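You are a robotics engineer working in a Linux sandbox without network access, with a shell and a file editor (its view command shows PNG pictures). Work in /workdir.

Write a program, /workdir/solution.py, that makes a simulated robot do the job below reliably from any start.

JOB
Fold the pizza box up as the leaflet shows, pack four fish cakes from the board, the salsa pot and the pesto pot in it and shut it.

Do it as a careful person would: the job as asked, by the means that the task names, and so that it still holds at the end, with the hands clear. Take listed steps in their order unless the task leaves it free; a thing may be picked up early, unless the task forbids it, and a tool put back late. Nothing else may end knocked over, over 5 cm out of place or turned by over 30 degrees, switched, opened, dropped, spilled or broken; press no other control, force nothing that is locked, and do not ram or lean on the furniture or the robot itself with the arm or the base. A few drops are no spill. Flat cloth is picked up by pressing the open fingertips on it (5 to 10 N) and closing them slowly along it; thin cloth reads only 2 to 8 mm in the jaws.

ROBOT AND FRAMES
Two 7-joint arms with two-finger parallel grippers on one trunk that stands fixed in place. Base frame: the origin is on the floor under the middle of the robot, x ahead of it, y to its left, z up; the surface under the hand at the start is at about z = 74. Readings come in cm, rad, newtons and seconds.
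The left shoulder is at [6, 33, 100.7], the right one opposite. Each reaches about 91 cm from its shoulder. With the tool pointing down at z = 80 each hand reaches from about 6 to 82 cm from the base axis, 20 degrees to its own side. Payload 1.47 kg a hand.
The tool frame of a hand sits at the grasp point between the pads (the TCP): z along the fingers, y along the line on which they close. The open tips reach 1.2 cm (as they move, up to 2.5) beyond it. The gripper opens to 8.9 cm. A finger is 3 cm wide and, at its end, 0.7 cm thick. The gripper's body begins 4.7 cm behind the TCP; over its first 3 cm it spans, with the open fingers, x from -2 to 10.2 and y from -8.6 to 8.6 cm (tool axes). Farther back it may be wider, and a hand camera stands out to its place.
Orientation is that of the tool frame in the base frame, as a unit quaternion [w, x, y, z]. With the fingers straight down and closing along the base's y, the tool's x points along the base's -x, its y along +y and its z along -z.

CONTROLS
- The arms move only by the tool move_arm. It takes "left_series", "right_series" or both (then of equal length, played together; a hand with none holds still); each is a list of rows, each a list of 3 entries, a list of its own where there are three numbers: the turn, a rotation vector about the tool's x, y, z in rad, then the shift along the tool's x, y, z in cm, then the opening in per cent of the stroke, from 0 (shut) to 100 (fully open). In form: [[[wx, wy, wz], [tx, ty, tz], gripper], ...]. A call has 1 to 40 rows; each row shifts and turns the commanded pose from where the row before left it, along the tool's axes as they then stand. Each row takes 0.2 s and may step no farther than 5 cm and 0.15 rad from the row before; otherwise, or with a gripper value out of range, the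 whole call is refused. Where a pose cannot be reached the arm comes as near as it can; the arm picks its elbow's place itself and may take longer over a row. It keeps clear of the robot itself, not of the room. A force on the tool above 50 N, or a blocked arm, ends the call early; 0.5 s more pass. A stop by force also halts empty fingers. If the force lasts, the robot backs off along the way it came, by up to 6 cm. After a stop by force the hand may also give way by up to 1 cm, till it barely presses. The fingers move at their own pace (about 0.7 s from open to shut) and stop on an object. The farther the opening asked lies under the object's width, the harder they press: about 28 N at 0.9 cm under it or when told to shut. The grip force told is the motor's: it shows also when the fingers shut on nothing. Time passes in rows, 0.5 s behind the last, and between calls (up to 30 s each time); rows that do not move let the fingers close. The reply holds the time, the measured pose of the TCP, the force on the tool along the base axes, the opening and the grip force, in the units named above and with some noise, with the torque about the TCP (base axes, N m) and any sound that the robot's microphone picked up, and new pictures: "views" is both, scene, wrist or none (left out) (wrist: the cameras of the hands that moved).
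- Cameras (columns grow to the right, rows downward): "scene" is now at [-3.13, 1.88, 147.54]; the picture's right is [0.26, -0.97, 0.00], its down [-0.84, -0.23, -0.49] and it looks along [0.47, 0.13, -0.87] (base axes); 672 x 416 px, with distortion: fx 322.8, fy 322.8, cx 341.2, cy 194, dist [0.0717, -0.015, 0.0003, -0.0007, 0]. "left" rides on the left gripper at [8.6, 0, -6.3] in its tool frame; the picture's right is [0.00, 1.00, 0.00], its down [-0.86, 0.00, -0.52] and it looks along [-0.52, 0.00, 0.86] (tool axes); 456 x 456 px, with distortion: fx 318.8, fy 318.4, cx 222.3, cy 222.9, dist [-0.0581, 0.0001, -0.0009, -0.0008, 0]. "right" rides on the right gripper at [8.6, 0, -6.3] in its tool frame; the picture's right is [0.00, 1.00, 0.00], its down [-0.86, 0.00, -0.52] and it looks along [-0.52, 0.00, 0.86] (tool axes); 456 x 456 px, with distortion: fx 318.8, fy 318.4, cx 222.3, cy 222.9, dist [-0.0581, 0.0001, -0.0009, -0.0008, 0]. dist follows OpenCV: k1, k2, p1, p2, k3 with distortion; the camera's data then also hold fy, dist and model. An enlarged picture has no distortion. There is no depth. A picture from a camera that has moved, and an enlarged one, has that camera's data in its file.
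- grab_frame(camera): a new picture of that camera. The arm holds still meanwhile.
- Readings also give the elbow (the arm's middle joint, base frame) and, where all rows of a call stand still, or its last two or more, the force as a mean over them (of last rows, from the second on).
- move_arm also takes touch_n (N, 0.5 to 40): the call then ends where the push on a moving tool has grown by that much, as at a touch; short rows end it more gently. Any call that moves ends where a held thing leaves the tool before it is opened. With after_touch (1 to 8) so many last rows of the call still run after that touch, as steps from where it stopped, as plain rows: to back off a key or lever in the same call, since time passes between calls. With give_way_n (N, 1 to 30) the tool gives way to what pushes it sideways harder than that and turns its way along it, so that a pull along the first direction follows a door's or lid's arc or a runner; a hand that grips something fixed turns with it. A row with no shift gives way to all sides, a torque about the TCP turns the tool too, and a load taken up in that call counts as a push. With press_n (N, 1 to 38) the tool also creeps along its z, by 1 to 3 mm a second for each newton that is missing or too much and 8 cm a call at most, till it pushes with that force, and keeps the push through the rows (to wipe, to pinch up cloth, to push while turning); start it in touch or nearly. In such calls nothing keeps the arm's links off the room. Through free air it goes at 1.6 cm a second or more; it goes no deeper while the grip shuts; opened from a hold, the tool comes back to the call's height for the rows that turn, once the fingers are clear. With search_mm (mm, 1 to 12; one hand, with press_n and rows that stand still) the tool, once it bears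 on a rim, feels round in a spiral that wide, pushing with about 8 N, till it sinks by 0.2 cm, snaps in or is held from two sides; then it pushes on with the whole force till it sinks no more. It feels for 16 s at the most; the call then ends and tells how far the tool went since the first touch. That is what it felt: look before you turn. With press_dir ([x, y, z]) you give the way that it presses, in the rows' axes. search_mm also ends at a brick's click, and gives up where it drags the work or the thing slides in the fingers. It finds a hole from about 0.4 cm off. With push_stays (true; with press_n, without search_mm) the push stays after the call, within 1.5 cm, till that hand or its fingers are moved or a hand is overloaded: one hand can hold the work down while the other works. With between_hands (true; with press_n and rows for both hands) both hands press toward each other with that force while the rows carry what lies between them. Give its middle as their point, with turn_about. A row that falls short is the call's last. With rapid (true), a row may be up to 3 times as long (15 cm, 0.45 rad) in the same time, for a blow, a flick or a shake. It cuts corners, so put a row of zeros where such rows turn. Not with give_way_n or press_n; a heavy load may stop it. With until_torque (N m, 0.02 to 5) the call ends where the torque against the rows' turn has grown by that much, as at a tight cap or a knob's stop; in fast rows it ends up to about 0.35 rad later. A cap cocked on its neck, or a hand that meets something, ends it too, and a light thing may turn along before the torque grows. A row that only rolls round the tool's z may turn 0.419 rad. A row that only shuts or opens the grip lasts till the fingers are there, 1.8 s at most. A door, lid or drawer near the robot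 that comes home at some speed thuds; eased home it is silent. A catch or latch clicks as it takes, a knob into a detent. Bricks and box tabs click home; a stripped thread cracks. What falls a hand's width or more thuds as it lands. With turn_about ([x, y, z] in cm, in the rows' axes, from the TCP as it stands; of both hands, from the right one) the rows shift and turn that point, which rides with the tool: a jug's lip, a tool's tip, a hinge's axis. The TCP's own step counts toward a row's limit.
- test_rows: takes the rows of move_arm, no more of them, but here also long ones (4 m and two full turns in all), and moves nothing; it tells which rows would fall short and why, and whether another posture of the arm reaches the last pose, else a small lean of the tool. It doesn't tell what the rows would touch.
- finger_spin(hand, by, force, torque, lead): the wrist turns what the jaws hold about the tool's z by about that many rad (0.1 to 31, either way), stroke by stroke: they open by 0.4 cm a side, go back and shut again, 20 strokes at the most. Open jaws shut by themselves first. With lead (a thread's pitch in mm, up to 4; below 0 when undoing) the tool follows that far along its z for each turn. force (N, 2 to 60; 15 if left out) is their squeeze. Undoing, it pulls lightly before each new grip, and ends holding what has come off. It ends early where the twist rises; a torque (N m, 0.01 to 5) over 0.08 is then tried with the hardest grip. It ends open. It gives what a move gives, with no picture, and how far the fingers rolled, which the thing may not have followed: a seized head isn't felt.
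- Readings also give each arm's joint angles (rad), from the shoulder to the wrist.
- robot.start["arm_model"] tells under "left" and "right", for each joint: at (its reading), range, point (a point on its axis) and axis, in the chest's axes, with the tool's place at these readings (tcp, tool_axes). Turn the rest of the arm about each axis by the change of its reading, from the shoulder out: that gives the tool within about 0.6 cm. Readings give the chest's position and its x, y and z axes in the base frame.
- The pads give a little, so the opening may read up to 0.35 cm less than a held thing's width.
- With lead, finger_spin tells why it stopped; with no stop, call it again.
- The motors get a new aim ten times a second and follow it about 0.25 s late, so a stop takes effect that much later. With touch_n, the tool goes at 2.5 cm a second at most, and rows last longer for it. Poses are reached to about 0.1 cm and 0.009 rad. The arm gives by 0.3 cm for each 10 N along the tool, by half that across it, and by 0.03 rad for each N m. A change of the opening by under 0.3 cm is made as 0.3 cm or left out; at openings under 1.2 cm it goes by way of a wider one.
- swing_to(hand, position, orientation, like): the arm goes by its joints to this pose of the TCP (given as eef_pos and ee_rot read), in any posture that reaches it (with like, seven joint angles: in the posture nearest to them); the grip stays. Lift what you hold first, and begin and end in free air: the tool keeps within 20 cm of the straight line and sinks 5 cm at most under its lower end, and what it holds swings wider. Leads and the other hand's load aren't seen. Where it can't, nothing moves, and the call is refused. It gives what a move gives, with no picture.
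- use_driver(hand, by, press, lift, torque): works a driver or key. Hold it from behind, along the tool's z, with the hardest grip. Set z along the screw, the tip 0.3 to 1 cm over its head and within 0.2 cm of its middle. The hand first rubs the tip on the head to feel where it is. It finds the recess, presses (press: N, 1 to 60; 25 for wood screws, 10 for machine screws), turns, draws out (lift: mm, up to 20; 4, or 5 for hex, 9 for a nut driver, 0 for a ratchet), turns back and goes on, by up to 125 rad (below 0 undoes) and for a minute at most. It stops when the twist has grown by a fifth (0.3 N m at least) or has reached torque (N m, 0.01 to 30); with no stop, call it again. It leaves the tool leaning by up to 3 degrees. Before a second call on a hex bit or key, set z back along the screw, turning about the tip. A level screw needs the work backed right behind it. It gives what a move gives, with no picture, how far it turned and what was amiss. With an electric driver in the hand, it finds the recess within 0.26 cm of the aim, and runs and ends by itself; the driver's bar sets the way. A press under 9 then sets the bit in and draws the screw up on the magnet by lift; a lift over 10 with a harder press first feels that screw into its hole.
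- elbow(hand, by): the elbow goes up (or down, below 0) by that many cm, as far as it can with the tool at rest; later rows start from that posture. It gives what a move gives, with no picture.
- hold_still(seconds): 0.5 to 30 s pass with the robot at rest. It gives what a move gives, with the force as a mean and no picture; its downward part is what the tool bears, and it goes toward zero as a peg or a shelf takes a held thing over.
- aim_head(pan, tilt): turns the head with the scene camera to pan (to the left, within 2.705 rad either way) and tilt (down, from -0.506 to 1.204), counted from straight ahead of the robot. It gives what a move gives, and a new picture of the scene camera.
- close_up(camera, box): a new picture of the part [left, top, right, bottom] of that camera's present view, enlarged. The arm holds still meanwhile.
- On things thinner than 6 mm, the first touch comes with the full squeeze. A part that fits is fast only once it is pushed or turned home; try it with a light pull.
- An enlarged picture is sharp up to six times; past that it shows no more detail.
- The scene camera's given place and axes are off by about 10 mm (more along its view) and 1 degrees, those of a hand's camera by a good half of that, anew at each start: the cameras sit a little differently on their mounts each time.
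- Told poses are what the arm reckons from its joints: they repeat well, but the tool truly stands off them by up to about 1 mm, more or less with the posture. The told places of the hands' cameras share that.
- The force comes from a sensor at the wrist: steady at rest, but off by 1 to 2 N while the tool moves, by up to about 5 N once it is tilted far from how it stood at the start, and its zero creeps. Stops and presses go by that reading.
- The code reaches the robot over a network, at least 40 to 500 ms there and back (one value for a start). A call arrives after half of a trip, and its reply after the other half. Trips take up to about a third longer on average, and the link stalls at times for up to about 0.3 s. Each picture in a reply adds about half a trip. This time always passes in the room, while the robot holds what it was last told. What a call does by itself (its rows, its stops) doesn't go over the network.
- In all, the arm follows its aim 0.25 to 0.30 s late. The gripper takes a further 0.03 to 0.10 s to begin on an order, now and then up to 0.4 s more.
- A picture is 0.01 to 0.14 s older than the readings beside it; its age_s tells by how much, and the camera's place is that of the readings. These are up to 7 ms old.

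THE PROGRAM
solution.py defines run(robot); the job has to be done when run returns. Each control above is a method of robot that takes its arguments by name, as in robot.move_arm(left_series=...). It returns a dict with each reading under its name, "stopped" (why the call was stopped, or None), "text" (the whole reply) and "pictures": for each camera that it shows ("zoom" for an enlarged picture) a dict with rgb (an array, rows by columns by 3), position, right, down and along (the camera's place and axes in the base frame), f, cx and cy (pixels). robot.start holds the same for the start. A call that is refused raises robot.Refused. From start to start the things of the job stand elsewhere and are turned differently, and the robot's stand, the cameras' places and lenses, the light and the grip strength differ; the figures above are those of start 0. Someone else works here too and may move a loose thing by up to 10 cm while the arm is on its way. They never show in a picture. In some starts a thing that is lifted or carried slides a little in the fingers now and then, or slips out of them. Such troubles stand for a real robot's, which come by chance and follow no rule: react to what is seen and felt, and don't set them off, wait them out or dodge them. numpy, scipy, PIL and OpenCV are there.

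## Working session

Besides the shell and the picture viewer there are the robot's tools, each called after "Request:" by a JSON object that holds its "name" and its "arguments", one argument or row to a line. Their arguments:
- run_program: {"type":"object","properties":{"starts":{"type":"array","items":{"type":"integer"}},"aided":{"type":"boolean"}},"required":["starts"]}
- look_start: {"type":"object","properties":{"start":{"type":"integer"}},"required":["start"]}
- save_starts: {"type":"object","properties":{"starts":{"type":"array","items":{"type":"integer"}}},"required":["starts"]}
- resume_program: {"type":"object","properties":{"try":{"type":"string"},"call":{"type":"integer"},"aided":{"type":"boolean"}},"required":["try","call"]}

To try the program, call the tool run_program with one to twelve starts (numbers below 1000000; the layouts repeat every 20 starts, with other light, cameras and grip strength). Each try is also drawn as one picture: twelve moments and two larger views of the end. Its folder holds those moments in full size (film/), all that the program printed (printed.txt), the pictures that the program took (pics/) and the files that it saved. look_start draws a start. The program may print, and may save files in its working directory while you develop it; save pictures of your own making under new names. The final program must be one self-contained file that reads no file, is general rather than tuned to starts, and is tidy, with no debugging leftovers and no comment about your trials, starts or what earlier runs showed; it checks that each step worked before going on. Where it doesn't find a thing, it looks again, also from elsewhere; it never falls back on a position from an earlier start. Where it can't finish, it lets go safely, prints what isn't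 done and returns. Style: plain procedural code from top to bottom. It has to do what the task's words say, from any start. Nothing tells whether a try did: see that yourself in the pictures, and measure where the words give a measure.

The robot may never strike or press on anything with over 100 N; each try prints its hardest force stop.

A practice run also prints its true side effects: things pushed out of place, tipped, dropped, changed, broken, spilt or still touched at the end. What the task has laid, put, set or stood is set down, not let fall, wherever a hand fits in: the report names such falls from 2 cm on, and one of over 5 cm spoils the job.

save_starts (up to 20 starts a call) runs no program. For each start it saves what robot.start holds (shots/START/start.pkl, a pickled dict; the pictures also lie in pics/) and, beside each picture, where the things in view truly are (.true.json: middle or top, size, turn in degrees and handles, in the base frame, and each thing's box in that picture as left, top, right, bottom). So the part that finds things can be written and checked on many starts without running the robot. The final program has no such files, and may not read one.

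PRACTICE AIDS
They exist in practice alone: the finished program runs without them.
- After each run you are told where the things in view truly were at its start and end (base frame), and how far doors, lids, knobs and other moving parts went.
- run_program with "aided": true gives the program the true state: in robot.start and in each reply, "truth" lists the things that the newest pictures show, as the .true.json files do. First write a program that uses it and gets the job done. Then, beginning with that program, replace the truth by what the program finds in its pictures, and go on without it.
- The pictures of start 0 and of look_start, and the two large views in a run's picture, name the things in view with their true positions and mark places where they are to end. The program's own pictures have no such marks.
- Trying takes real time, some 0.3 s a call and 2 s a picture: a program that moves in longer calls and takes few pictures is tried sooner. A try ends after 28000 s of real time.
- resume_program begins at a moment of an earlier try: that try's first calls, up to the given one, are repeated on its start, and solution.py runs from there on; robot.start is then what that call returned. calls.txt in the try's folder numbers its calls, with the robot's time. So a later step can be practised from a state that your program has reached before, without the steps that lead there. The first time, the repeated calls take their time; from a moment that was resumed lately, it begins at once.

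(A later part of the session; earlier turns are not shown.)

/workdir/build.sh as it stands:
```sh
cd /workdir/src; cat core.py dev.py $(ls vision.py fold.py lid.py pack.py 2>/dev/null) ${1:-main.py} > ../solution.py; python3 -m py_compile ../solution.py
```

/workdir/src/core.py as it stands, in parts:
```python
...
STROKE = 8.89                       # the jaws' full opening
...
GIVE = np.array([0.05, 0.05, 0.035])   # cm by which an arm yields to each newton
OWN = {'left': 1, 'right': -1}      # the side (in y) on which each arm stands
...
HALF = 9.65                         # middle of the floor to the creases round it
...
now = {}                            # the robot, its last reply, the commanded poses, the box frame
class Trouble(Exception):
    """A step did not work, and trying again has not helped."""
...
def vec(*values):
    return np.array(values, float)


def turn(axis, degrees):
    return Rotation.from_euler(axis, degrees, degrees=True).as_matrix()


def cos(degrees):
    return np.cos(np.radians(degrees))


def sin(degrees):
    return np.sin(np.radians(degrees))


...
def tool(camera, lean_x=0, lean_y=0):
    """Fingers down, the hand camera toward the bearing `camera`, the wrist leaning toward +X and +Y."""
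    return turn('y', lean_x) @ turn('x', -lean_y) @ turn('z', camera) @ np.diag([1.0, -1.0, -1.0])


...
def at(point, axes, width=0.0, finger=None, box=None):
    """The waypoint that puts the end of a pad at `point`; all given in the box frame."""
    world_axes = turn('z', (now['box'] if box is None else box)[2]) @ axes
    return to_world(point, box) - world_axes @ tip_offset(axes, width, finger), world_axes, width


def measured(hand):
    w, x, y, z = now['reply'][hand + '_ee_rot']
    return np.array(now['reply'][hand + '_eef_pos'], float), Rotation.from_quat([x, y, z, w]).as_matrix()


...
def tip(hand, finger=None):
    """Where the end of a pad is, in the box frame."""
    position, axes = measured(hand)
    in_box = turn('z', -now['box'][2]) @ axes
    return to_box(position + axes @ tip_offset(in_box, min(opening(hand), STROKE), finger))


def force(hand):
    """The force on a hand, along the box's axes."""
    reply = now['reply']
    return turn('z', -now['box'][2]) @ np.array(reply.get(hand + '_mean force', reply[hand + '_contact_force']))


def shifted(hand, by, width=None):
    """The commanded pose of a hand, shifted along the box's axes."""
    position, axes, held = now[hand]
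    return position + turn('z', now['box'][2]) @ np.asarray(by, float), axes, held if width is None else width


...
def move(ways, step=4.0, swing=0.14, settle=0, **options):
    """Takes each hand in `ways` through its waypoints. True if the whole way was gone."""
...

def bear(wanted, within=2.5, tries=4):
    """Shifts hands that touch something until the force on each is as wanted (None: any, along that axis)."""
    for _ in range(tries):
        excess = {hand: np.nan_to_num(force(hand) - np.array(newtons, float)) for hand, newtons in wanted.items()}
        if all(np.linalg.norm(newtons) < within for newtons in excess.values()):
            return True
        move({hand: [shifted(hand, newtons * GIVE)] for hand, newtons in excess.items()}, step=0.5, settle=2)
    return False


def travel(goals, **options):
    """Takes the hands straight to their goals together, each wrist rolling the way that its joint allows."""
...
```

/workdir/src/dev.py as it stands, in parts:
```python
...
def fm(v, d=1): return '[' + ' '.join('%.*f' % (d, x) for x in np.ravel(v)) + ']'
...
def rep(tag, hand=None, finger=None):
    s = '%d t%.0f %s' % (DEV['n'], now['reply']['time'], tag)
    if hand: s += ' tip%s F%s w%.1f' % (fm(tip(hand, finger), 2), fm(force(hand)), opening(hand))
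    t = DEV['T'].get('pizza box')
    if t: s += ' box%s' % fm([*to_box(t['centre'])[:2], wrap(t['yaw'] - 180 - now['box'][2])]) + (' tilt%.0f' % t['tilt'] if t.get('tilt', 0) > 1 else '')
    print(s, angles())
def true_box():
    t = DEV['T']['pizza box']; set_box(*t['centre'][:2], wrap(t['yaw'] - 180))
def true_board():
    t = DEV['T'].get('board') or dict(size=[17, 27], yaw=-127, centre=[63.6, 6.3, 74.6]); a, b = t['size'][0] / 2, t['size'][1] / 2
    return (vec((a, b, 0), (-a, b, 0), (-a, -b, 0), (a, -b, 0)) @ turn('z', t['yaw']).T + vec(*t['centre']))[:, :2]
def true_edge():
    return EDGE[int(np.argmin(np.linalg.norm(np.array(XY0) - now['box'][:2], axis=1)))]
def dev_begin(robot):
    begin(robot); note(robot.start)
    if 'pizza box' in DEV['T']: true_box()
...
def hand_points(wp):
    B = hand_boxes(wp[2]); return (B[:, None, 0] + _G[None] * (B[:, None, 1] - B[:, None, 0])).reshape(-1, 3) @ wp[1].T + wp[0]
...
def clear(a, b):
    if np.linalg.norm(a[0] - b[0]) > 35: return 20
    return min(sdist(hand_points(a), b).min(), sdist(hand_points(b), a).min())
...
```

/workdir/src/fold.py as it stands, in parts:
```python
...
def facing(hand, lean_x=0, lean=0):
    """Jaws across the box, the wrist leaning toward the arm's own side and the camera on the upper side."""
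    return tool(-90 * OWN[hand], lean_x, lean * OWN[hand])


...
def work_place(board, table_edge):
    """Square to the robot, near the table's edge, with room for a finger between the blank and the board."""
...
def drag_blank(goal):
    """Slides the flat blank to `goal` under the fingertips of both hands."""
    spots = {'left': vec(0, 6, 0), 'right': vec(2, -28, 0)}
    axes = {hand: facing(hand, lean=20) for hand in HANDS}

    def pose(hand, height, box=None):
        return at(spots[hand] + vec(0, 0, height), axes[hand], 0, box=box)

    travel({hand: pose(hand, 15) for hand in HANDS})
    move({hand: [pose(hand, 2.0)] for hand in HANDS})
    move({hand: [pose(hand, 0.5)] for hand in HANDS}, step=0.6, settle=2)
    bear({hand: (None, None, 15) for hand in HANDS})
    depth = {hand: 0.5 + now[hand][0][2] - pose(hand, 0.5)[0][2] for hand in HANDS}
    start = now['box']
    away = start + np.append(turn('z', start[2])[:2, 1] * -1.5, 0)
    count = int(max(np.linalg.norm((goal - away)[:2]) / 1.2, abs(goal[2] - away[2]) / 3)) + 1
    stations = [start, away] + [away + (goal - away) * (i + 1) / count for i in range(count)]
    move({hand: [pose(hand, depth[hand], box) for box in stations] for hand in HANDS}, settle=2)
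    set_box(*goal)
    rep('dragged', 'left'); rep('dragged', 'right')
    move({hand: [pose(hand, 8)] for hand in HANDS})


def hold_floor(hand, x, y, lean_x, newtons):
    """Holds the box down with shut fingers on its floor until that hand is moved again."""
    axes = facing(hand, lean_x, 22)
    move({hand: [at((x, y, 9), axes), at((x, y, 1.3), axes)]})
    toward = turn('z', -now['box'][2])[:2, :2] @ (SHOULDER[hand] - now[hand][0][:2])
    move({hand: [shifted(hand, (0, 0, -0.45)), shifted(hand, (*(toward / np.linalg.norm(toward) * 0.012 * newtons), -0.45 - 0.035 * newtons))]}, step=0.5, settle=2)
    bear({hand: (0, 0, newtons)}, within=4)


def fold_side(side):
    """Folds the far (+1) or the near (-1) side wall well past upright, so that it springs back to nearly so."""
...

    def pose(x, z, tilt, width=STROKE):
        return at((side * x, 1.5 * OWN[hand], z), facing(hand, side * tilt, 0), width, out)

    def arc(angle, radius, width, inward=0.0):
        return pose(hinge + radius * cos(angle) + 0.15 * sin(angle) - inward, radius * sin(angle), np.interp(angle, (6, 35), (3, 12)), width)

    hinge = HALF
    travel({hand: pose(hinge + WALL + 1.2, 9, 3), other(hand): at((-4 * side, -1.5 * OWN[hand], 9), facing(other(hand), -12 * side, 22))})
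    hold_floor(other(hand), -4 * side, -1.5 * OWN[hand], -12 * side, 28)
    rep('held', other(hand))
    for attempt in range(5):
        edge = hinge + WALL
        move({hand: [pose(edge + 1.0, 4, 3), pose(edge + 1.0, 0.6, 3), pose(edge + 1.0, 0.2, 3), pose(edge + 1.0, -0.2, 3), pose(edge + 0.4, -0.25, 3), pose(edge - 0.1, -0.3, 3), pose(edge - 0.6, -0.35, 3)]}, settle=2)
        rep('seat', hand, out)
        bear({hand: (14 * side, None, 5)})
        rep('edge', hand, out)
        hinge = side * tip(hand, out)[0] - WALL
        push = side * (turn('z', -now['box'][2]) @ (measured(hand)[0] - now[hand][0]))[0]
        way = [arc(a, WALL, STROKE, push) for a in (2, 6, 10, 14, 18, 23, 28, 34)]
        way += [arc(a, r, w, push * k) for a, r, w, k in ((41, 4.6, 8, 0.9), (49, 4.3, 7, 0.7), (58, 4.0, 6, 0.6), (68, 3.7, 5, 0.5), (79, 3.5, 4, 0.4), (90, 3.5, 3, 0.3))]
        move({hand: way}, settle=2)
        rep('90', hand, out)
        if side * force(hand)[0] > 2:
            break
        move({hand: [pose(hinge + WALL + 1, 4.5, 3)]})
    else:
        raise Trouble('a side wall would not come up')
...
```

Request:
{"name": "run_program", "arguments": {
  "starts": [0,14,4],
  "aided": true
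}}

```text
start 0: the program ran to its end; ended at 97 s after 48 calls; force stops 0; side effects: cake box is still touched; picture: runs/021_start0/film.png
truly, at the start (base frame, cm): pizza box middle [36.3, -8.8, 74.1], turned -178.0 degrees; fish cake middle [44.7, 29.6, 76.2], turned 169.0 degrees; pizza box inside top [36.3, -9.0, 74.3], turned -178.0 degrees; fish cake middle [34.0, 35.1, 76.2], turned 19.0 degrees; fish cake middle [36.8, 26.9, 76.2], turned 119.0 degrees; fish cake middle [41.9, 37.8, 76.2], turned 69.0 degrees; salsa pot middle [39.7, 18.4, 76.5], turned -161.0 degrees; pesto pot middle [47.6, 21.1, 76.5], turned -141.0 degrees; pizza box left front ear middle [47.8, 3.9, 74.1], turned to -0.0 degrees (shut 90.0, open 0.0); pizza box left side middle [48.3, -8.4, 74.1], turned to 0.0 degrees (shut 90.0, open 0.0); pizza box front wall middle [35.8, 3.2, 74.1], turned to -0.0 degrees (shut 90.0, open 0.0); pizza box wall top middle [35.7, 6.0, 74.1], turned to -0.0 degrees (shut 90.0, open 0.0); pizza box inner wall middle [35.6, 8.7, 74.1], turned to 0.0 degrees (shut 90.0, open 0.0); pizza box left back ear middle [48.8, -20.4, 74.1], turned to 0.0 degrees (shut 90.0, open 0.0); pizza box back wall middle [36.8, -20.9, 74.1], turned to -0.0 degrees (shut 90.0, open 0.0); board middle [40.8, 28.1, 74.6], turned -161.0 degrees
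truly, at the end (base frame, cm): pizza box middle [37.6, -13.7, 74.1], turned 177.0 degrees; fish cake middle [44.7, 29.6, 76.2], turned 169.0 degrees; pizza box inside top [37.6, -13.9, 74.3], turned 177.0 degrees; fish cake middle [34.0, 35.1, 76.2], turned 19.0 degrees; fish cake middle [36.8, 26.9, 76.2], turned 119.0 degrees; fish cake middle [41.9, 37.8, 76.2], turned 69.0 degrees; salsa pot middle [39.7, 18.4, 76.5], turned -161.0 degrees; pesto pot middle [47.6, 21.1, 76.5], turned -141.0 degrees; pizza box left side middle [48.0, -14.3, 76.4], turned to 71.7 degrees (shut 90.0, open 0.0); pizza box right side middle [27.3, -13.1, 76.5], turned to 73.0 degrees (shut 90.0, open 0.0); pizza box back wall middle [36.9, -25.8, 74.1], turned to 0.0 degrees (shut 90.0, open 0.0); pizza box right front ear middle [27.8, -0.8, 76.4], turned to -3.8 degrees (shut 90.0, open 0.0); pizza box front wall middle [38.3, -1.6, 74.2], turned to 0.0 degrees (shut 90.0, open 0.0); pizza box right back ear middle [26.4, -25.1, 76.4], turned to -3.8 degrees (shut 90.0, open 0.0); pizza box left front ear middle [48.7, -2.1, 76.4], turned to -0.3 degrees (shut 90.0, open 0.0); pizza box wall top middle [38.5, 1.1, 74.2], turned to -0.0 degrees (shut 90.0, open 0.0)
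truly, parts that move: pizza box left front ear turns from 90 (shut) to 0 (open) degrees: -0 at the start, -9.6 to -0 on the way, -0.3 at the end; pizza box left side turns from 90 (shut) to 0 (open) degrees: 0 at the start, 0 to 139.6 on the way, 71.7 at the end; pizza box front wall turns from 90 (shut) to 0 (open) degrees: -0 at the start, -0 to -0 on the way, 0 at the end; pizza box wall top turns from 90 (shut) to 0 (open) degrees: -0 at the start, -0 to -0 on the way, -0 at the end; pizza box inner wall turns from 90 (shut) to 0 (open) degrees: 0 at the start, 0 to 0 on the way, 0 at the end; pizza box left back ear turns from 90 (shut) to 0 (open) degrees: 0 at the start, -9.6 to 0 on the way, -0.3 at the end; pizza box back wall turns from 90 (shut) to 0 (open) degrees: -0 at the start, -0 to -0 on the way, 0 at the end; pizza box lid turns from 90 (shut) to 0 (open) degrees: 0 at the start, 0 to 0 on the way, 0 at the end
from [36.3 -8.8 2.0] to [37.0 -14.5 0.0]
5 t14 dragged tip[0.18 6.08 0.79] F[-1.6 6.7 13.6] w0.0 box[0.3 0.5 0.0] 
5 t14 dragged tip[2.11 -27.96 0.72] F[0.0 2.5 11.7] w0.0 box[0.3 0.5 0.0] 
12 t26 held tip[-4.02 1.45 0.83] F[-1.7 1.6 26.2] w0.0 box[0.1 -0.1 0.0] 
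13 t28 seat tip[14.44 -1.67 0.03] F[9.2 -0.4 0.9] w8.9 box[0.1 -0.1 0.0] 
15 t31 edge tip[14.41 -1.74 0.02] F[12.2 -1.7 5.0] w8.9 box[0.0 -0.1 0.0] 
16 t36 90 tip[9.35 -1.56 3.52] F[0.3 -0.4 -0.2] w3.0 box[-0.3 -0.1 -1.0] ls=4
18 t39 seat tip[14.09 -1.55 0.01] F[3.0 -1.0 4.1] w8.9 box[-0.3 -0.1 -1.0] ls=4
21 t43 edge tip[14.04 -1.59 0.03] F[12.4 -0.8 4.5] w8.9 box[-0.3 -0.1 -1.0] ls=4
22 t48 90 tip[9.39 -1.54 3.72] F[5.2 -0.3 2.0] w3.0 box[-0.4 -0.1 -1.0] ls=88
23 t50 over tip[6.38 -1.49 2.55] F[7.6 -1.0 7.8] w2.6 box[-0.4 -0.1 -1.0] lbe=-10 lfe=-10 ls=140
24 t52 free tip[12.04 -1.63 8.94] F[0.0 -0.4 0.2] w7.0 box[-0.4 -0.1 -1.0] ls=72
29 t59 held tip[3.99 -1.57 0.78] F[-3.0 0.2 27.1] w0.0 box[0.0 0.0 0.0] ls=72
30 t61 seat tip[-14.38 1.32 0.05] F[-6.5 0.4 8.8] w8.9 box[0.0 0.0 0.0] ls=72
33 t65 edge tip[-14.29 1.33 0.05] F[-12.1 1.0 5.8] w8.9 box[0.1 0.0 0.0] ls=72
34 t69 90 tip[-9.33 1.49 3.49] F[-0.3 0.0 -0.2] w3.0 box[0.5 0.0 -1.0] ls=72
36 t73 seat tip[-14.02 1.29 0.07] F[-5.3 1.2 9.0] w8.9 box[0.5 0.0 -1.0] ls=72
39 t77 edge tip[-13.91 1.29 0.06] F[-13.4 0.1 5.6] w8.9 box[0.5 0.0 -1.0] ls=72
40 t81 90 tip[-8.93 1.46 3.49] F[-0.4 0.1 -0.3] w3.0 box[0.7 0.1 -2.0] ls=72 rs=5
42 t85 seat tip[-13.65 1.29 0.06] F[-5.9 1.2 8.7] w8.9 box[0.7 0.1 -2.0] ls=72 rs=5
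45 t89 edge tip[-13.59 1.30 0.06] F[-14.0 0.7 5.6] w8.9 box[0.7 0.1 -2.0] ls=72 rs=5
46 t93 90 tip[-8.99 1.31 3.48] F[-5.5 -0.7 1.1] w3.1 box[0.9 0.1 -2.0] ls=72 rs=88
47 t95 over tip[-5.91 1.26 2.34] F[-11.3 4.0 10.4] w2.7 box[0.9 0.1 -2.0] ls=72 rbe=-17 rfe=-17 rs=143
48 t97 free tip[-11.79 1.43 9.03] F[-0.1 -0.0 -0.2] w7.1 box[0.9 0.1 -2.0] ls=72 rbe=-4 rfe=-4 rs=73

start 14: the program ran to its end; ended at 119 s after 56 calls; force stops 0; side effects: cake box is still touched; picture: runs/021_start14/film.png
truly, at the start (base frame, cm): pizza box middle [47.9, -25.5, 74.1], turned 153.0 degrees; fish cake middle [51.5, 6.7, 76.2], turned -153.0 degrees; pizza box inside top [47.9, -25.7, 74.3], turned 153.0 degrees; fish cake middle [49.0, 14.7, 76.2], turned -103.0 degrees; fish cake middle [43.2, 4.2, 76.2], turned 107.0 degrees; fish cake middle [40.8, 12.2, 76.2], turned 157.0 degrees; salsa pot middle [60.1, 9.3, 76.5], turned -73.0 degrees; pesto pot middle [57.6, 17.3, 76.5], turned -53.0 degrees; board middle [50.4, 10.7, 74.6], turned -73.0 degrees; pizza box right side middle [37.2, -20.1, 74.1], turned to 0.0 degrees (shut 90.0, open 0.0); pizza box right front ear middle [42.7, -9.2, 74.1], turned to -0.0 degrees (shut 90.0, open 0.0); pizza box front wall middle [53.4, -14.7, 74.1], turned to -0.0 degrees (shut 90.0, open 0.0); pizza box wall top middle [54.6, -12.3, 74.1], turned to -0.0 degrees (shut 90.0, open 0.0); pizza box inner wall middle [55.8, -9.9, 74.1], turned to 0.0 degrees (shut 90.0, open 0.0); pizza box right back ear middle [31.8, -30.9, 74.1], turned to 0.0 degrees (shut 90.0, open 0.0); pizza box back wall middle [42.5, -36.3, 74.1], turned to -0.0 degrees (shut 90.0, open 0.0)
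truly, at the end (base frame, cm): pizza box middle [47.8, -27.3, 74.1], turned 171.0 degrees; fish cake middle [51.5, 6.7, 76.2], turned -153.0 degrees; pizza box inside top [47.8, -27.4, 74.3], turned 171.0 degrees; fish cake middle [49.0, 14.7, 76.2], turned -103.0 degrees; fish cake middle [43.2, 4.2, 76.2], turned 107.0 degrees; fish cake middle [40.8, 12.2, 76.2], turned 157.0 degrees; salsa pot middle [60.1, 9.3, 76.5], turned -73.0 degrees; pesto pot middle [57.6, 17.3, 76.5], turned -53.0 degrees; pizza box left side middle [58.1, -28.8, 76.5], turned to 72.9 degrees (shut 90.0, open 0.0); pizza box right side middle [37.6, -25.7, 76.5], turned to 72.8 degrees (shut 90.0, open 0.0); pizza box back wall middle [46.0, -39.2, 74.2], turned to 0.0 degrees (shut 90.0, open 0.0); pizza box right front ear middle [39.4, -13.6, 76.4], turned to -0.3 degrees (shut 90.0, open 0.0); pizza box front wall middle [49.6, -15.3, 74.2], turned to 0.0 degrees (shut 90.0, open 0.0); pizza box right back ear middle [35.8, -37.6, 76.4], turned to -0.3 degrees (shut 90.0, open 0.0); pizza box left front ear middle [60.0, -16.7, 76.4], turned to -1.1 degrees (shut 90.0, open 0.0); pizza box wall top middle [50.0, -12.6, 74.2], turned to -0.0 degrees (shut 90.0, open 0.0)
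truly, parts that move: pizza box right side turns from 90 (shut) to 0 (open) degrees: 0 at the start, 0 to 141.1 on the way, 72.8 at the end; pizza box right front ear turns from 90 (shut) to 0 (open) degrees: -0 at the start, -12.7 to -0 on the way, -0.3 at the end; pizza box front wall turns from 90 (shut) to 0 (open) degrees: -0 at the start, -0 to 0.1 on the way, 0 at the end; pizza box wall top turns from 90 (shut) to 0 (open) degrees: -0 at the start, -0 to -0 on the way, -0 at the end; pizza box inner wall turns from 90 (shut) to 0 (open) degrees: 0 at the start, 0 to 0 on the way, -0 at the end; pizza box right back ear turns from 90 (shut) to 0 (open) degrees: 0 at the start, -12.6 to 0 on the way, -0.3 at the end; pizza box back wall turns from 90 (shut) to 0 (open) degrees: -0 at the start, -0 to -0 on the way, 0 at the end; pizza box lid turns from 90 (shut) to 0 (open) degrees: 0 at the start, 0 to 0 on the way, 0 at the end
from [47.9 -25.5 -27.0] to [47.0 -27.5 0.0]
6 t16 dragged tip[0.57 6.05 0.79] F[3.4 1.1 9.3] w0.0 box[0.6 0.1 -6.0] 
6 t16 dragged tip[1.85 -28.27 0.75] F[-4.9 -1.6 11.1] w0.0 box[0.6 0.1 -6.0] 
14 t30 held tip[-4.04 1.43 0.83] F[-1.0 1.0 25.1] w0.0 box[0.0 -0.1 0.0] 
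15 t33 seat tip[14.33 -1.78 0.03] F[7.1 0.3 2.6] w8.9 box[0.0 -0.1 0.0] 
18 t37 edge tip[14.16 -1.93 0.04] F[13.3 -0.7 4.2] w8.9 box[-0.2 -0.1 0.0] 
19 t42 90 tip[9.16 -1.60 3.53] F[0.2 0.2 -0.2] w3.0 box[-0.4 -0.1 -1.0] ls=3
21 t46 seat tip[13.99 -1.52 0.02] F[5.7 1.4 3.6] w8.9 box[-0.4 -0.1 -1.0] ls=3
23 t49 edge tip[13.82 -1.70 0.02] F[12.8 -0.5 3.0] w8.9 box[-0.5 -0.3 -1.0] ls=4
24 t54 90 tip[9.23 -1.62 3.63] F[5.1 0.6 1.4] w3.1 box[-0.5 -0.3 -1.0] ls=89
25 t56 over tip[6.14 -1.57 2.51] F[8.0 -0.7 9.5] w2.6 box[-0.5 -0.3 -1.0] lbe=-13 lfe=-13 ls=141
26 t58 free tip[11.88 -1.54 8.93] F[-0.3 0.5 -0.6] w7.1 box[-0.5 -0.3 -1.0] ls=73
31 t66 held tip[3.92 -1.52 0.80] F[-3.2 -1.1 26.4] w0.0 box[0.1 0.0 0.0] ls=73
32 t69 seat tip[-14.32 1.24 0.06] F[-5.1 1.1 7.2] w8.9 box[0.1 0.0 0.0] ls=73
35 t74 edge tip[-14.21 1.20 0.02] F[-12.7 3.1 6.7] w8.9 box[0.2 0.0 0.0] ls=73
36 t78 90 tip[-9.28 1.45 3.45] F[-0.1 -0.2 0.2] w3.0 box[0.3 0.0 -1.0] ls=73
38 t82 seat tip[-14.10 1.23 0.05] F[-5.5 1.2 7.1] w8.9 box[0.3 0.0 -1.0] ls=73
41 t86 edge tip[-14.02 1.21 0.04] F[-13.5 4.3 7.1] w8.9 box[0.3 0.0 -1.0] ls=73
42 t90 90 tip[-9.00 1.48 3.41] F[0.0 -0.4 -0.2] w3.0 box[0.5 0.1 -1.0] ls=73
44 t94 seat tip[-13.93 1.26 0.03] F[-7.2 1.6 7.9] w8.9 box[0.5 0.1 -1.0] ls=73
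47 t98 edge tip[-13.88 1.23 0.02] F[-13.2 3.5 6.0] w8.9 box[0.5 0.1 -1.0] ls=73
48 t103 90 tip[-8.93 1.46 3.43] F[-0.2 -0.2 0.2] w3.0 box[0.7 0.1 -1.0] ls=73 rs=5
50 t107 seat tip[-13.73 1.26 0.03] F[-7.3 1.7 8.1] w8.9 box[0.7 0.1 -1.0] ls=73 rs=5
53 t111 edge tip[-13.69 1.26 0.04] F[-11.7 1.6 5.6] w8.9 box[0.7 0.1 -1.0] ls=73 rs=5
54 t115 90 tip[-9.29 1.20 3.35] F[-5.6 -2.5 0.7] w3.1 box[1.0 -0.1 -2.0] ls=73 rs=80
55 t117 over tip[-5.98 1.12 2.28] F[-10.5 3.0 9.4] w2.6 box[1.0 -0.1 -2.0] ls=73 rbe=-13 rfe=-13 rs=141
56 t119 free tip[-11.87 1.44 8.95] F[0.4 -0.3 0.2] w7.0 box[1.0 -0.1 -2.0] ls=73 rs=73

start 4: the program ran to its end; ended at 99 s after 47 calls; force stops 0; side effects: cake box is still touched; picture: runs/021_start4/film.png
truly, at the start (base frame, cm): pizza box middle [50.4, -31.0, 74.1], turned -177.0 degrees; fish cake middle [55.0, 1.9, 76.2], turned -167.0 degrees; pizza box inside top [50.4, -31.2, 74.3], turned -177.0 degrees; fish cake middle [61.7, -3.2, 76.2], turned 143.0 degrees; fish cake middle [60.2, 8.7, 76.2], turned -67.0 degrees; fish cake middle [66.9, 3.6, 76.2], turned -117.0 degrees; salsa pot middle [72.4, 10.8, 76.5], turned -37.0 degrees; pesto pot middle [65.7, 15.8, 76.5], turned -17.0 degrees; pizza box back wall middle [51.0, -43.1, 74.1], turned to -0.0 degrees (shut 90.0, open 0.0); pizza box right side middle [38.3, -31.7, 74.1], turned to 0.0 degrees (shut 90.0, open 0.0); pizza box left side middle [62.4, -30.3, 74.1], turned to 0.0 degrees (shut 90.0, open 0.0); pizza box front wall middle [49.7, -18.9, 74.1], turned to -0.0 degrees (shut 90.0, open 0.0); pizza box right back ear middle [39.0, -43.7, 74.1], turned to 0.0 degrees (shut 90.0, open 0.0); pizza box wall top middle [49.6, -16.2, 74.1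], turned to -0.0 degrees (shut 90.0, open 0.0); pizza box left back ear middle [63.1, -42.4, 74.1], turned to 0.0 degrees (shut 90.0, open 0.0); pizza box right front ear middle [37.7, -19.4, 74.1], turned to -0.0 degrees (shut 90.0, open 0.0)
truly, at the end (base frame, cm): pizza box middle [52.6, -27.7, 74.1], turned 179.0 degrees; fish cake middle [55.4, 2.5, 76.2], turned -166.0 degrees; pizza box inside top [52.6, -27.8, 74.3], turned 179.0 degrees; fish cake middle [62.2, -2.5, 76.2], turned 144.0 degrees; fish cake middle [60.5, 9.4, 76.2], turned -66.0 degrees; fish cake middle [67.3, 4.5, 76.2], turned -116.0 degrees; salsa pot middle [72.6, 11.7, 76.5], turned -36.0 degrees; pesto pot middle [65.9, 16.7, 76.5], turned -16.0 degrees; pizza box left side middle [63.0, -27.8, 76.5], turned to 73.0 degrees (shut 90.0, open 0.0); pizza box right side middle [42.2, -27.5, 76.5], turned to 72.9 degrees (shut 90.0, open 0.0); pizza box back wall middle [52.4, -39.7, 74.2], turned to 0.0 degrees (shut 90.0, open 0.0); pizza box right front ear middle [42.3, -15.3, 76.4], turned to -1.5 degrees (shut 90.0, open 0.0); pizza box front wall middle [52.7, -15.6, 74.2], turned to 0.1 degrees (shut 90.0, open 0.0); pizza box left front ear middle [63.1, -15.5, 76.4], turned to -0.6 degrees (shut 90.0, open 0.0); pizza box right back ear middle [42.0, -39.5, 76.4], turned to -1.5 degrees (shut 90.0, open 0.0); pizza box wall top middle [52.8, -12.8, 74.2], turned to 0.0 degrees (shut 90.0, open 0.0)
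truly, parts that move: pizza box back wall turns from 90 (shut) to 0 (open) degrees: -0 at the start, -0 to -0 on the way, 0 at the end; pizza box right side turns from 90 (shut) to 0 (open) degrees: 0 at the start, 0 to 141.4 on the way, 72.9 at the end; pizza box left side turns from 90 (shut) to 0 (open) degrees: 0 at the start, 0 to 141 on the way, 73 at the end; pizza box front wall turns from 90 (shut) to 0 (open) degrees: -0 at the start, -0 to 0.1 on the way, 0.1 at the end; pizza box right back ear turns from 90 (shut) to 0 (open) degrees: 0 at the start, -13.4 to 0 on the way, -1.5 at the end; pizza box wall top turns from 90 (shut) to 0 (open) degrees: -0 at the start, -0 to -0 on the way, 0 at the end; pizza box left back ear turns from 90 (shut) to 0 (open) degrees: 0 at the start, -12.5 to 0 on the way, -0.5 at the end; pizza box right front ear turns from 90 (shut) to 0 (open) degrees: -0 at the start, -13.5 to -0 on the way, -1.5 at the end
from [50.4 -31.0 3.0] to [53.0 -26.5 0.0]
7 t16 dragged tip[-0.10 5.30 0.89] F[-2.5 -4.2 10.6] w0.0 box[-0.4 -1.3 1.0] 
7 t16 dragged tip[2.13 -28.81 0.76] F[-0.9 -6.3 12.0] w0.0 box[-0.4 -1.3 1.0] 
15 t31 held tip[-4.01 1.47 0.94] F[-0.7 1.4 24.6] w0.0 box[0.1 -0.1 0.0] 
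16 t33 seat tip[14.42 -1.76 0.06] F[9.8 -0.3 1.7] w8.9 box[-0.0 -0.1 0.0] 
19 t38 edge tip[14.18 -1.91 0.05] F[12.8 -1.4 3.4] w8.9 box[-0.2 -0.1 0.0] 
20 t43 90 tip[9.15 -1.50 3.48] F[0.3 -0.0 -0.0] w3.0 box[-0.4 -0.2 -1.0] ls=7
22 t47 seat tip[13.95 -1.55 0.07] F[5.5 0.3 3.1] w8.9 box[-0.4 -0.2 -1.0] ls=7
25 t51 edge tip[13.89 -1.61 0.05] F[13.7 -0.2 2.9] w8.9 box[-0.4 -0.2 -1.0] ls=7
26 t56 90 tip[9.22 -1.55 3.74] F[5.2 0.5 3.1] w3.1 box[-0.5 -0.2 -1.0] ls=90
27 t58 over tip[6.15 -1.53 2.58] F[8.5 0.4 8.2] w2.6 box[-0.5 -0.2 -1.0] lbe=-12 lfe=-12 ls=141
28 t60 free tip[11.83 -1.47 8.86] F[-0.1 0.2 -1.3] w7.0 box[-0.5 -0.2 -1.0] ls=73
34 t70 held tip[3.98 -1.50 0.81] F[-0.6 0.2 25.8] w0.0 box[0.0 0.0 0.0] ls=73
35 t72 seat tip[-14.38 1.28 0.14] F[-5.7 2.3 7.9] w8.9 box[0.0 0.0 0.0] ls=73
38 t77 edge tip[-14.31 1.26 0.12] F[-13.2 4.7 7.0] w8.9 box[0.0 0.0 0.0] ls=73
39 t82 90 tip[-9.28 1.45 3.50] F[-0.1 0.4 -0.1] w3.0 box[0.4 -0.1 -1.0] ls=73 rs=5
41 t86 seat tip[-14.03 1.29 0.13] F[-4.0 0.6 7.1] w8.9 box[0.4 -0.1 -1.0] ls=73 rs=5
44 t90 edge tip[-13.89 1.27 0.13] F[-14.3 5.2 7.2] w8.9 box[0.4 -0.1 -1.0] ls=73 rs=5
45 t95 90 tip[-9.47 1.21 3.47] F[-5.8 0.1 1.4] w3.1 box[0.7 -0.3 -1.0] ls=73 rs=82
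46 t97 over tip[-6.27 1.21 2.36] F[-11.3 5.0 8.7] w2.6 box[0.7 -0.3 -1.0] ls=73 rbe=-13 rfe=-14 rs=141
47 t99 free tip[-12.05 1.51 8.98] F[-0.1 0.3 0.5] w7.0 box[0.7 -0.3 -1.0] ls=73 rs=73
```

```bash
cd /workdir/src
cat >> fold.py <<'EOF'

def fold_ear(hand, side, end, shut):
    """Sweeps an ear (end +1: front, -1: back) inward with one finger and squeezes it toward its side wall."""
    axes = facing(hand)

    def pose(x, y, z, width):
        return at((side * x, end * y, z), axes, width, (-side, 0, 0))

    travel({hand: pose(13.6, 13, 9, 0)})
    move({hand: [pose(13.6, 13, 2.2, 0), pose(10, 13, 2.2, 1), pose(7.6, 12.3, 2.2, 4), pose(7.2, 10.8, 2.2, 5), pose(7.2, 8.5, 2.2, 5),
                 pose(7.6, 7.2, 2.2, 4.4)]}, step=1.6)
    rep('ear in', hand, (-side, 0, 0))
    move({hand: [pose(9.85 - w, 7.2, 2.2, w) for w in (2.6, shut)]}, settle=3)
    rep('ear shut', hand, (-side, 0, 0))
    move({hand: [pose(7.6, 7.2, 2.4, 4.4), pose(7.2, 8.5, 3.2, 5), pose(7.2, 10, 5, 5), pose(7.2, 11, 9, 5)]})
    rep('ear free', hand, (-side, 0, 0))


def fold_front():
    hand, out = 'left', vec(0, 1, 0)
    length = 10.25

    def pose(y, z, tilt, width, finger):
        return at((0, y, z), tool(0, 0, tilt), width, finger)

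    def arc(angle, radius, width, inward=0.0):
        return pose(hinge + radius * cos(angle) + 0.15 * sin(angle) - inward, radius * sin(angle), np.interp(angle, (3, 20), (3, 12)), width, out)

    hinge = HALF
    travel({hand: pose(hinge + length + 1.2, 9, 3, STROKE, out)})
    for attempt in range(5):
        edge = hinge + length
        move({hand: [pose(edge + y, z, 3, STROKE, out) for y, z in ((1, 4), (1, 0.6), (1, 0.2), (1, -0.2), (0.4, -0.25), (-0.1, -0.3), (-0.7, -0.35))]}, settle=2)
        rep('seat', hand, out)
        bear({hand: (None, 12, 4)})
        rep('edge', hand, out)
        hinge = tip(hand, out)[1] - length
        push = (turn('z', -now['box'][2]) @ (measured(hand)[0] - now[hand][0]))[1]
        way = [arc(a, length, STROKE, push) for a in (1, 3, 6, 9, 13, 17, 22, 28)]
        way += [arc(a, r, w, push * k) for a, r, w, k in ((35, 10.1, 8, 0.8), (43, 9.7, 7, 0.6), (52, 9.2, 6, 0.4), (62, 8.8, 5, 0.3), (72, 8.5, 5, 0.2))]
        move({hand: way}, settle=2)
        rep('72', hand, out)
        lifted = force(hand)[1] > 1.2
        move({hand: [arc(50, 9, 7), arc(30, 11.5, 7)]})
        rep('rest', hand, out)
        if lifted:
            break
    else:
        raise Trouble('the front wall would not come up')
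    move({hand: [arc(45, 17, 7), pose(hinge + 11.5, 12, 0, 0, -out), pose(hinge + 11.5, 4.5, 0, 0, -out)]})
    for y, z, w in ((9.5, 4.6, 0), (7.5, 5.8, 0), (5, 7.2, 0), (2.8, 8, 1), (0.8, 8.4, 2), (-0.6, 8.3, 4), (-2.1, 7.6, 5.5), (-3.2, 6.6, 6.5), (-3.6, 5.4, 7), (-3.8, 4.0, 6.5), (-3.6, 3.0, 4.4), (-2.8, 2.0, 3.2), (-1.8, 1.5, 2.1), (-0.9, 1.4, 1.1), (-0.35, 1.4, 0)):
        move({hand: [pose(hinge + y, z, 0, w, -out)]}, step=1, settle=2)
        rep('roll', hand, -out)
    move({hand: [pose(hinge - 2.5, 1.4, 0, 4, -out)] * 3 + [pose(hinge - 2.5, 10, 0, 4, -out)]})
    rep('free', hand, -out)

EOF
cat > /tmp/t.py <<'EOF'
import os; os.chdir('/tmp')
exec(open('/workdir/src/core.py').read()+open('/workdir/src/dev.py').read()+open('/workdir/src/fold.py').read())
now.update(table=74.0,box=vec(40,-15,0))
for hx,hy,lx,ly,az in [(0,-6.5,0,25,90),(0,-4,0,22,90),(0,-3,0,30,90),(3,-4,10,22,90),(0,-3,0,18,-90),(0,-4,0,18,-90),(0,-2,0,25,0),(0,-3,0,22,0)]:
    H=at((hx,hy,0.3+1.6*sin(ly)),tool(az,lx,-ly))
    o=[]
    for s in (1,-1):
      for x,y,w in ((7.2,10.8,5),(7.6,7.2,4.4),(8.3,7.2,1.5)):
        o.append(clear(H,at((s*x,y,2.2),facing('left'),w,(-s,0,0))))
    o.append(clear(H,at((0,19.9,0),tool(0,0,3),8.89,(0,1,0))))
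    for y,z,w in ((7.5,7.6,5.5),(6,5.4,7),(6,3,4.4),(7.8,1.5,2.1)):
        o.append(clear(H,at((0,y,z),tool(0),w,(0,-1,0))))
    print((hx,hy,lx,ly,az),fm(o),'low %.1f'%(hand_points(H)[-200:-100,2].min()-74))
EOF
python3 /tmp/t.py
```

```text
(0, -6.5, 0, 25, 90) [6.3 4.7 4.3 6.3 4.7 4.3 8.2 3.2 1.8 1.5 3.2] low 10.7
(0, -4, 0, 22, 90) [5.1 3.0 2.3 5.1 3.0 2.3 5.3 0.5 -1.1 -1.2 0.6] low 10.4
(0, -3, 0, 30, 90) [5.6 3.1 2.5 5.6 3.1 2.5 6.3 0.6 -0.7 -0.2 1.4] low 11.0
(3, -4, 10, 22, 90) [1.0 0.8 0.3 8.6 6.7 6.6 5.6 1.8 1.5 0.6 0.8] low 10.0
(0, -3, 0, 18, -90) [4.1 2.9 2.1 4.1 2.9 2.1 8.7 3.4 2.1 1.8 3.6] low 4.7
(0, -4, 0, 18, -90) [4.9 2.9 2.2 4.9 2.9 2.2 9.6 4.4 3.1 2.8 4.6] low 4.7
(0, -2, 0, 25, 0) [4.1 0.8 0.9 4.7 2.8 2.3 6.6 4.1 2.0 0.7 2.2] low 7.0
(0, -3, 0, 22, 0) [4.7 1.4 1.4 4.9 3.1 2.7 7.3 4.6 2.6 1.4 2.8] low 7.2
```

```bash
cd /workdir/src
python3 - <<'EOF'
s=open('fold.py').read()
s=s.replace('''    """Jaws across the box, the wrist leaning toward the arm's own side and the camera on the upper side."""
    return tool(-90 * OWN[hand], lean_x, lean * OWN[hand])''','''    """Jaws across the box, the camera toward the lid, the wrist leaning toward the arm's own side."""
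    return tool(-90, lean_x, lean * OWN[hand])''')
s=s.replace("facing(hand, lean=20)","facing(hand, lean=18)").replace("facing(hand, lean_x, 22)","facing(hand, lean_x, 18)").replace("-12 * side, 22)","-12 * side, 18)")
s=s.replace("""    move({hand: [at((x, y, 9), axes), at((x, y, 1.3), axes)]})
""","""    move({hand: [at((x, y, 9), axes), at((x, y, 1.25), axes)]})
""")
s=s.replace("""        bear({hand: (14 * side, None, 5)})
        rep('edge', hand, out)
""","""        bear({hand: (14 * side, None, 4)}, within=3.5, give=(0.085, 0, 0.035))
        rep('edge', hand, out)
        move({hand: [shifted(hand, (0, 0, 0.55 + 0.035 * (force(hand)[2] - 4)))]}, step=0.3, settle=2)
        rep('off', hand, out)
        bear({hand: (14 * side, None, None)}, within=2, give=(0.085, 0, 0), tries=2)
        rep('off', hand, out)
""")
s=s.replace("for a in (2, 6, 10, 14, 18, 23, 28, 34)]","for a in (7, 10, 14, 18, 23, 28, 34)]")
open('fold.py','w').write(s)
s=open('core.py').read()
s=s.replace("def bear(wanted, within=2.5, tries=4):","def bear(wanted, within=2.5, tries=4, give=GIVE):").replace("newtons * GIVE","newtons * give")
open('core.py','w').write(s)
EOF
cat > main.py <<'EOF'
def run(robot):
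    dev_begin(robot)
    goal = work_place(true_board(), true_edge())
    print('from', fm(now['box']), 'to', fm(goal))
    drag_blank(goal)
    true_box()
    fold_side(1)
    move({'left': [shifted('left', (0, 0, 10))]})
    true_box()
    fold_side(-1)
    move({'right': [shifted('right', (0, 0, 8))]})
    true_box(); rep('SIDES')
    hold_floor('right', 0, -3, 0, 25)
    true_box()
    fold_ear('left', -1, 1, 1.7)
    fold_ear('left', 1, 1, 1.7)
    true_box(); rep('EARS')
    fold_front()
EOF
sh ../build.sh
```

```text
(no output)
```

Request:
{"name": "run_program", "arguments": {
  "starts": [0],
  "aided": true
}}

```text
start 0: the program ran to its end; ended at 167 s after 84 calls; force stops 0; side effects: cake box is still touched; cake box front is still touched; cake box inner is still touched; picture: runs/022_start0/film.png
truly, at the start (base frame, cm): pizza box middle [36.3, -8.8, 74.1], turned -178.0 degrees; fish cake middle [44.7, 29.6, 76.2], turned 169.0 degrees; pizza box inside top [36.3, -9.0, 74.3], turned -178.0 degrees; fish cake middle [34.0, 35.1, 76.2], turned 19.0 degrees; fish cake middle [36.8, 26.9, 76.2], turned 119.0 degrees; fish cake middle [41.9, 37.8, 76.2], turned 69.0 degrees; salsa pot middle [39.7, 18.4, 76.5], turned -161.0 degrees; pesto pot middle [47.6, 21.1, 76.5], turned -141.0 degrees; pizza box left front ear middle [47.8, 3.9, 74.1], turned to -0.0 degrees (shut 90.0, open 0.0); pizza box left side middle [48.3, -8.4, 74.1], turned to 0.0 degrees (shut 90.0, open 0.0); pizza box front wall middle [35.8, 3.2, 74.1], turned to -0.0 degrees (shut 90.0, open 0.0); pizza box wall top middle [35.7, 6.0, 74.1], turned to -0.0 degrees (shut 90.0, open 0.0); pizza box inner wall middle [35.6, 8.7, 74.1],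 turned to 0.0 degrees (shut 90.0, open 0.0); pizza box left back ear middle [48.8, -20.4, 74.1], turned to 0.0 degrees (shut 90.0, open 0.0); pizza box back wall middle [36.8, -20.9, 74.1], turned to -0.0 degrees (shut 90.0, open 0.0); board middle [40.8, 28.1, 74.6], turned -161.0 degrees
truly, at the end (base frame, cm): pizza box middle [37.4, -14.0, 74.1], turned 177.0 degrees; fish cake middle [44.7, 29.6, 76.2], turned 169.0 degrees; pizza box inside top [37.4, -14.1, 74.3], turned 177.0 degrees; fish cake middle [34.0, 35.1, 76.2], turned 19.0 degrees; fish cake middle [36.8, 26.9, 76.2], turned 119.0 degrees; fish cake middle [41.9, 37.8, 76.2], turned 69.0 degrees; salsa pot middle [39.7, 18.4, 76.5], turned -161.0 degrees; pesto pot middle [47.6, 21.1, 76.5], turned -141.0 degrees; pizza box wall top middle [37.8, -4.8, 79.1], turned to 57.3 degrees (shut 90.0, open 0.0); pizza box inner wall middle [37.7, -7.3, 79.9], turned to 17.4 degrees (shut 90.0, open 0.0); pizza box front wall middle [37.8, -4.4, 76.6], turned to 91.6 degrees (shut 90.0, open 0.0); pizza box left front ear middle [45.6, -6.5, 77.1], turned to 120.4 degrees (shut 90.0, open 0.0); pizza box right front ear middle [29.9, -5.8, 77.1], turned to 120.0 degrees (shut 90.0, open 0.0); pizza box back wall middle [36.8, -26.0, 74.2], turned to 0.0 degrees (shut 90.0, open 0.0); pizza box right side middle [27.1, -13.5, 76.5], turned to 74.8 degrees (shut 90.0, open 0.0); pizza box left side middle [47.7, -14.4, 76.5], turned to 74.6 degrees (shut 90.0, open 0.0)
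truly, parts that move: pizza box left front ear turns from 90 (shut) to 0 (open) degrees: -0 at the start, -14.2 to 160.8 on the way, 120.4 at the end; pizza box left side turns from 90 (shut) to 0 (open) degrees: 0 at the start, 0 to 141.8 on the way, 74.6 at the end; pizza box front wall turns from 90 (shut) to 0 (open) degrees: -0 at the start, -0 to 98.9 on the way, 91.6 at the end; pizza box wall top turns from 90 (shut) to 0 (open) degrees: -0 at the start, -0 to 57.3 on the way, 57.3 at the end; pizza box inner wall turns from 90 (shut) to 0 (open) degrees: 0 at the start, 0 to 20.1 on the way, 17.4 at the end; pizza box left back ear turns from 90 (shut) to 0 (open) degrees: 0 at the start, -14.2 to 0 on the way, -1.3 at the end; pizza box back wall turns from 90 (shut) to 0 (open) degrees: -0 at the start, -0 to -0 on the way, 0 at the end; pizza box lid turns from 90 (shut) to 0 (open) degrees: 0 at the start, 0 to 0 on the way, 0 at the end
 -0.2] w7.1 box[-0.1 -0.1 0.0] lfe=88 ls=69 rfe=84 rs=68 wt=6
63 t128 seat tip[0.15 19.52 0.04] F[-3.1 13.2 13.3] w8.9 box[0.0 -0.1 0.0] lfe=88 ls=69 rfe=84 rs=68 wt=6
65 t131 edge tip[0.16 19.50 0.05] F[-0.0 10.7 5.0] w8.9 box[0.0 -0.1 0.0] lfe=88 ls=69 rfe=84 rs=68 wt=6
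66 t135 72 tip[0.13 12.00 8.08] F[-0.6 3.0 2.6] w5.0 box[0.0 -0.1 0.0] fw=51 iw=16 lfe=88 ls=69 rfe=84 rs=68 wt=33
67 t136 rest tip[0.01 19.21 5.66] F[0.1 -0.3 -0.4] w7.1 box[0.0 -0.1 0.0] fw=22 iw=5 lfe=88 ls=69 rfe=84 rs=68 wt=14
69 t140 roll tip[0.03 18.72 4.58] F[-0.2 3.3 1.7] w0.0 box[0.0 -0.1 0.0] fw=24 iw=8 lfe=88 ls=69 rfe=84 rs=68 wt=20
70 t141 roll tip[-0.01 16.67 5.72] F[0.1 2.0 0.9] w0.0 box[0.0 -0.1 0.0] fw=39 iw=9 lfe=88 ls=69 rfe=84 rs=68 wt=22
71 t143 roll tip[0.02 14.15 7.10] F[-0.6 1.9 -0.1] w0.0 box[0.0 -0.1 0.0] fw=54 iw=10 lfe=88 ls=69 rfe=84 rs=68 wt=24
72 t144 roll tip[0.04 11.96 7.93] F[-0.3 1.8 -0.2] w1.0 box[0.0 -0.1 0.0] fw=69 iw=10 lfe=88 ls=69 rfe=84 rs=68 wt=24
73 t146 roll tip[0.01 10.04 8.33] F[-0.1 1.8 -0.4] w1.9 box[0.0 -0.1 0.0] fw=82 iw=9 lfe=88 ls=69 rfe=86 rs=68 wt=23
74 t147 roll tip[-0.02 8.64 8.24] F[-0.1 2.0 0.2] w3.9 box[0.0 -0.1 0.0] fw=91 iw=9 lfe=97 ls=69 rfe=97 rs=68 wt=23
75 t149 roll tip[0.02 6.98 7.65] F[-0.9 1.7 2.5] w5.5 box[0.0 -0.1 0.0] fw=97 iw=12 lfe=110 ls=69 rfe=110 rs=68 wt=28
76 t150 roll tip[0.09 5.77 6.84] F[-0.7 0.5 4.7] w6.5 box[0.0 -0.1 0.0] fw=98 iw=15 lfe=116 ls=68 rfe=116 rs=68 wt=34
77 t152 roll tip[0.14 5.15 5.83] F[-0.4 -0.8 6.4] w7.2 box[0.0 -0.1 0.0] fw=99 iw=16 lfe=123 ls=69 rfe=123 rs=69 wt=41
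78 t154 roll tip[0.08 5.09 4.26] F[0.3 -0.3 5.3] w6.8 box[0.0 -0.1 0.0] fw=97 iw=13 lfe=116 ls=70 rfe=116 rs=71 wt=40
79 t156 roll tip[0.13 5.23 3.32] F[0.1 1.6 6.0] w4.8 box[0.0 -0.1 0.0] fw=98 iw=15 lfe=119 ls=72 rfe=119 rs=72 wt=43
80 t157 roll tip[0.19 5.70 2.92] F[-2.9 3.8 16.0] w4.3 box[0.0 -0.1 0.0] fw=97 iw=17 lfe=121 ls=71 rfe=121 rs=71 wt=45
81 t159 roll tip[0.21 5.93 2.83] F[-4.7 3.0 21.8] w4.2 box[0.0 -0.1 0.0] fw=94 iw=18 lfe=118 ls=71 rfe=118 rs=72 wt=49
82 t160 roll tip[0.22 6.23 2.55] F[-4.1 1.0 18.3] w4.2 box[0.0 -0.1 0.0] fw=89 iw=20 lfe=116 ls=72 rfe=116 rs=72 wt=55
83 t166 roll tip[0.23 6.26 2.50] F[-3.4 0.8 16.8] w4.2 box[0.0 -0.1 0.0] fw=88 iw=20 lfe=116 ls=72 rfe=116 rs=73 wt=56
  ! 84 stopped in row 2 (left hand): the held thing left the tool; the commanded pose is now the measured one
84 t167 free tip[0.22 5.82 2.23] F[-0.3 1.1 3.6] w4.5 box[0.0 -0.2 0.0] fw=92 iw=18 lfe=120 ls=75 rfe=120 rs=75 wt=57
```

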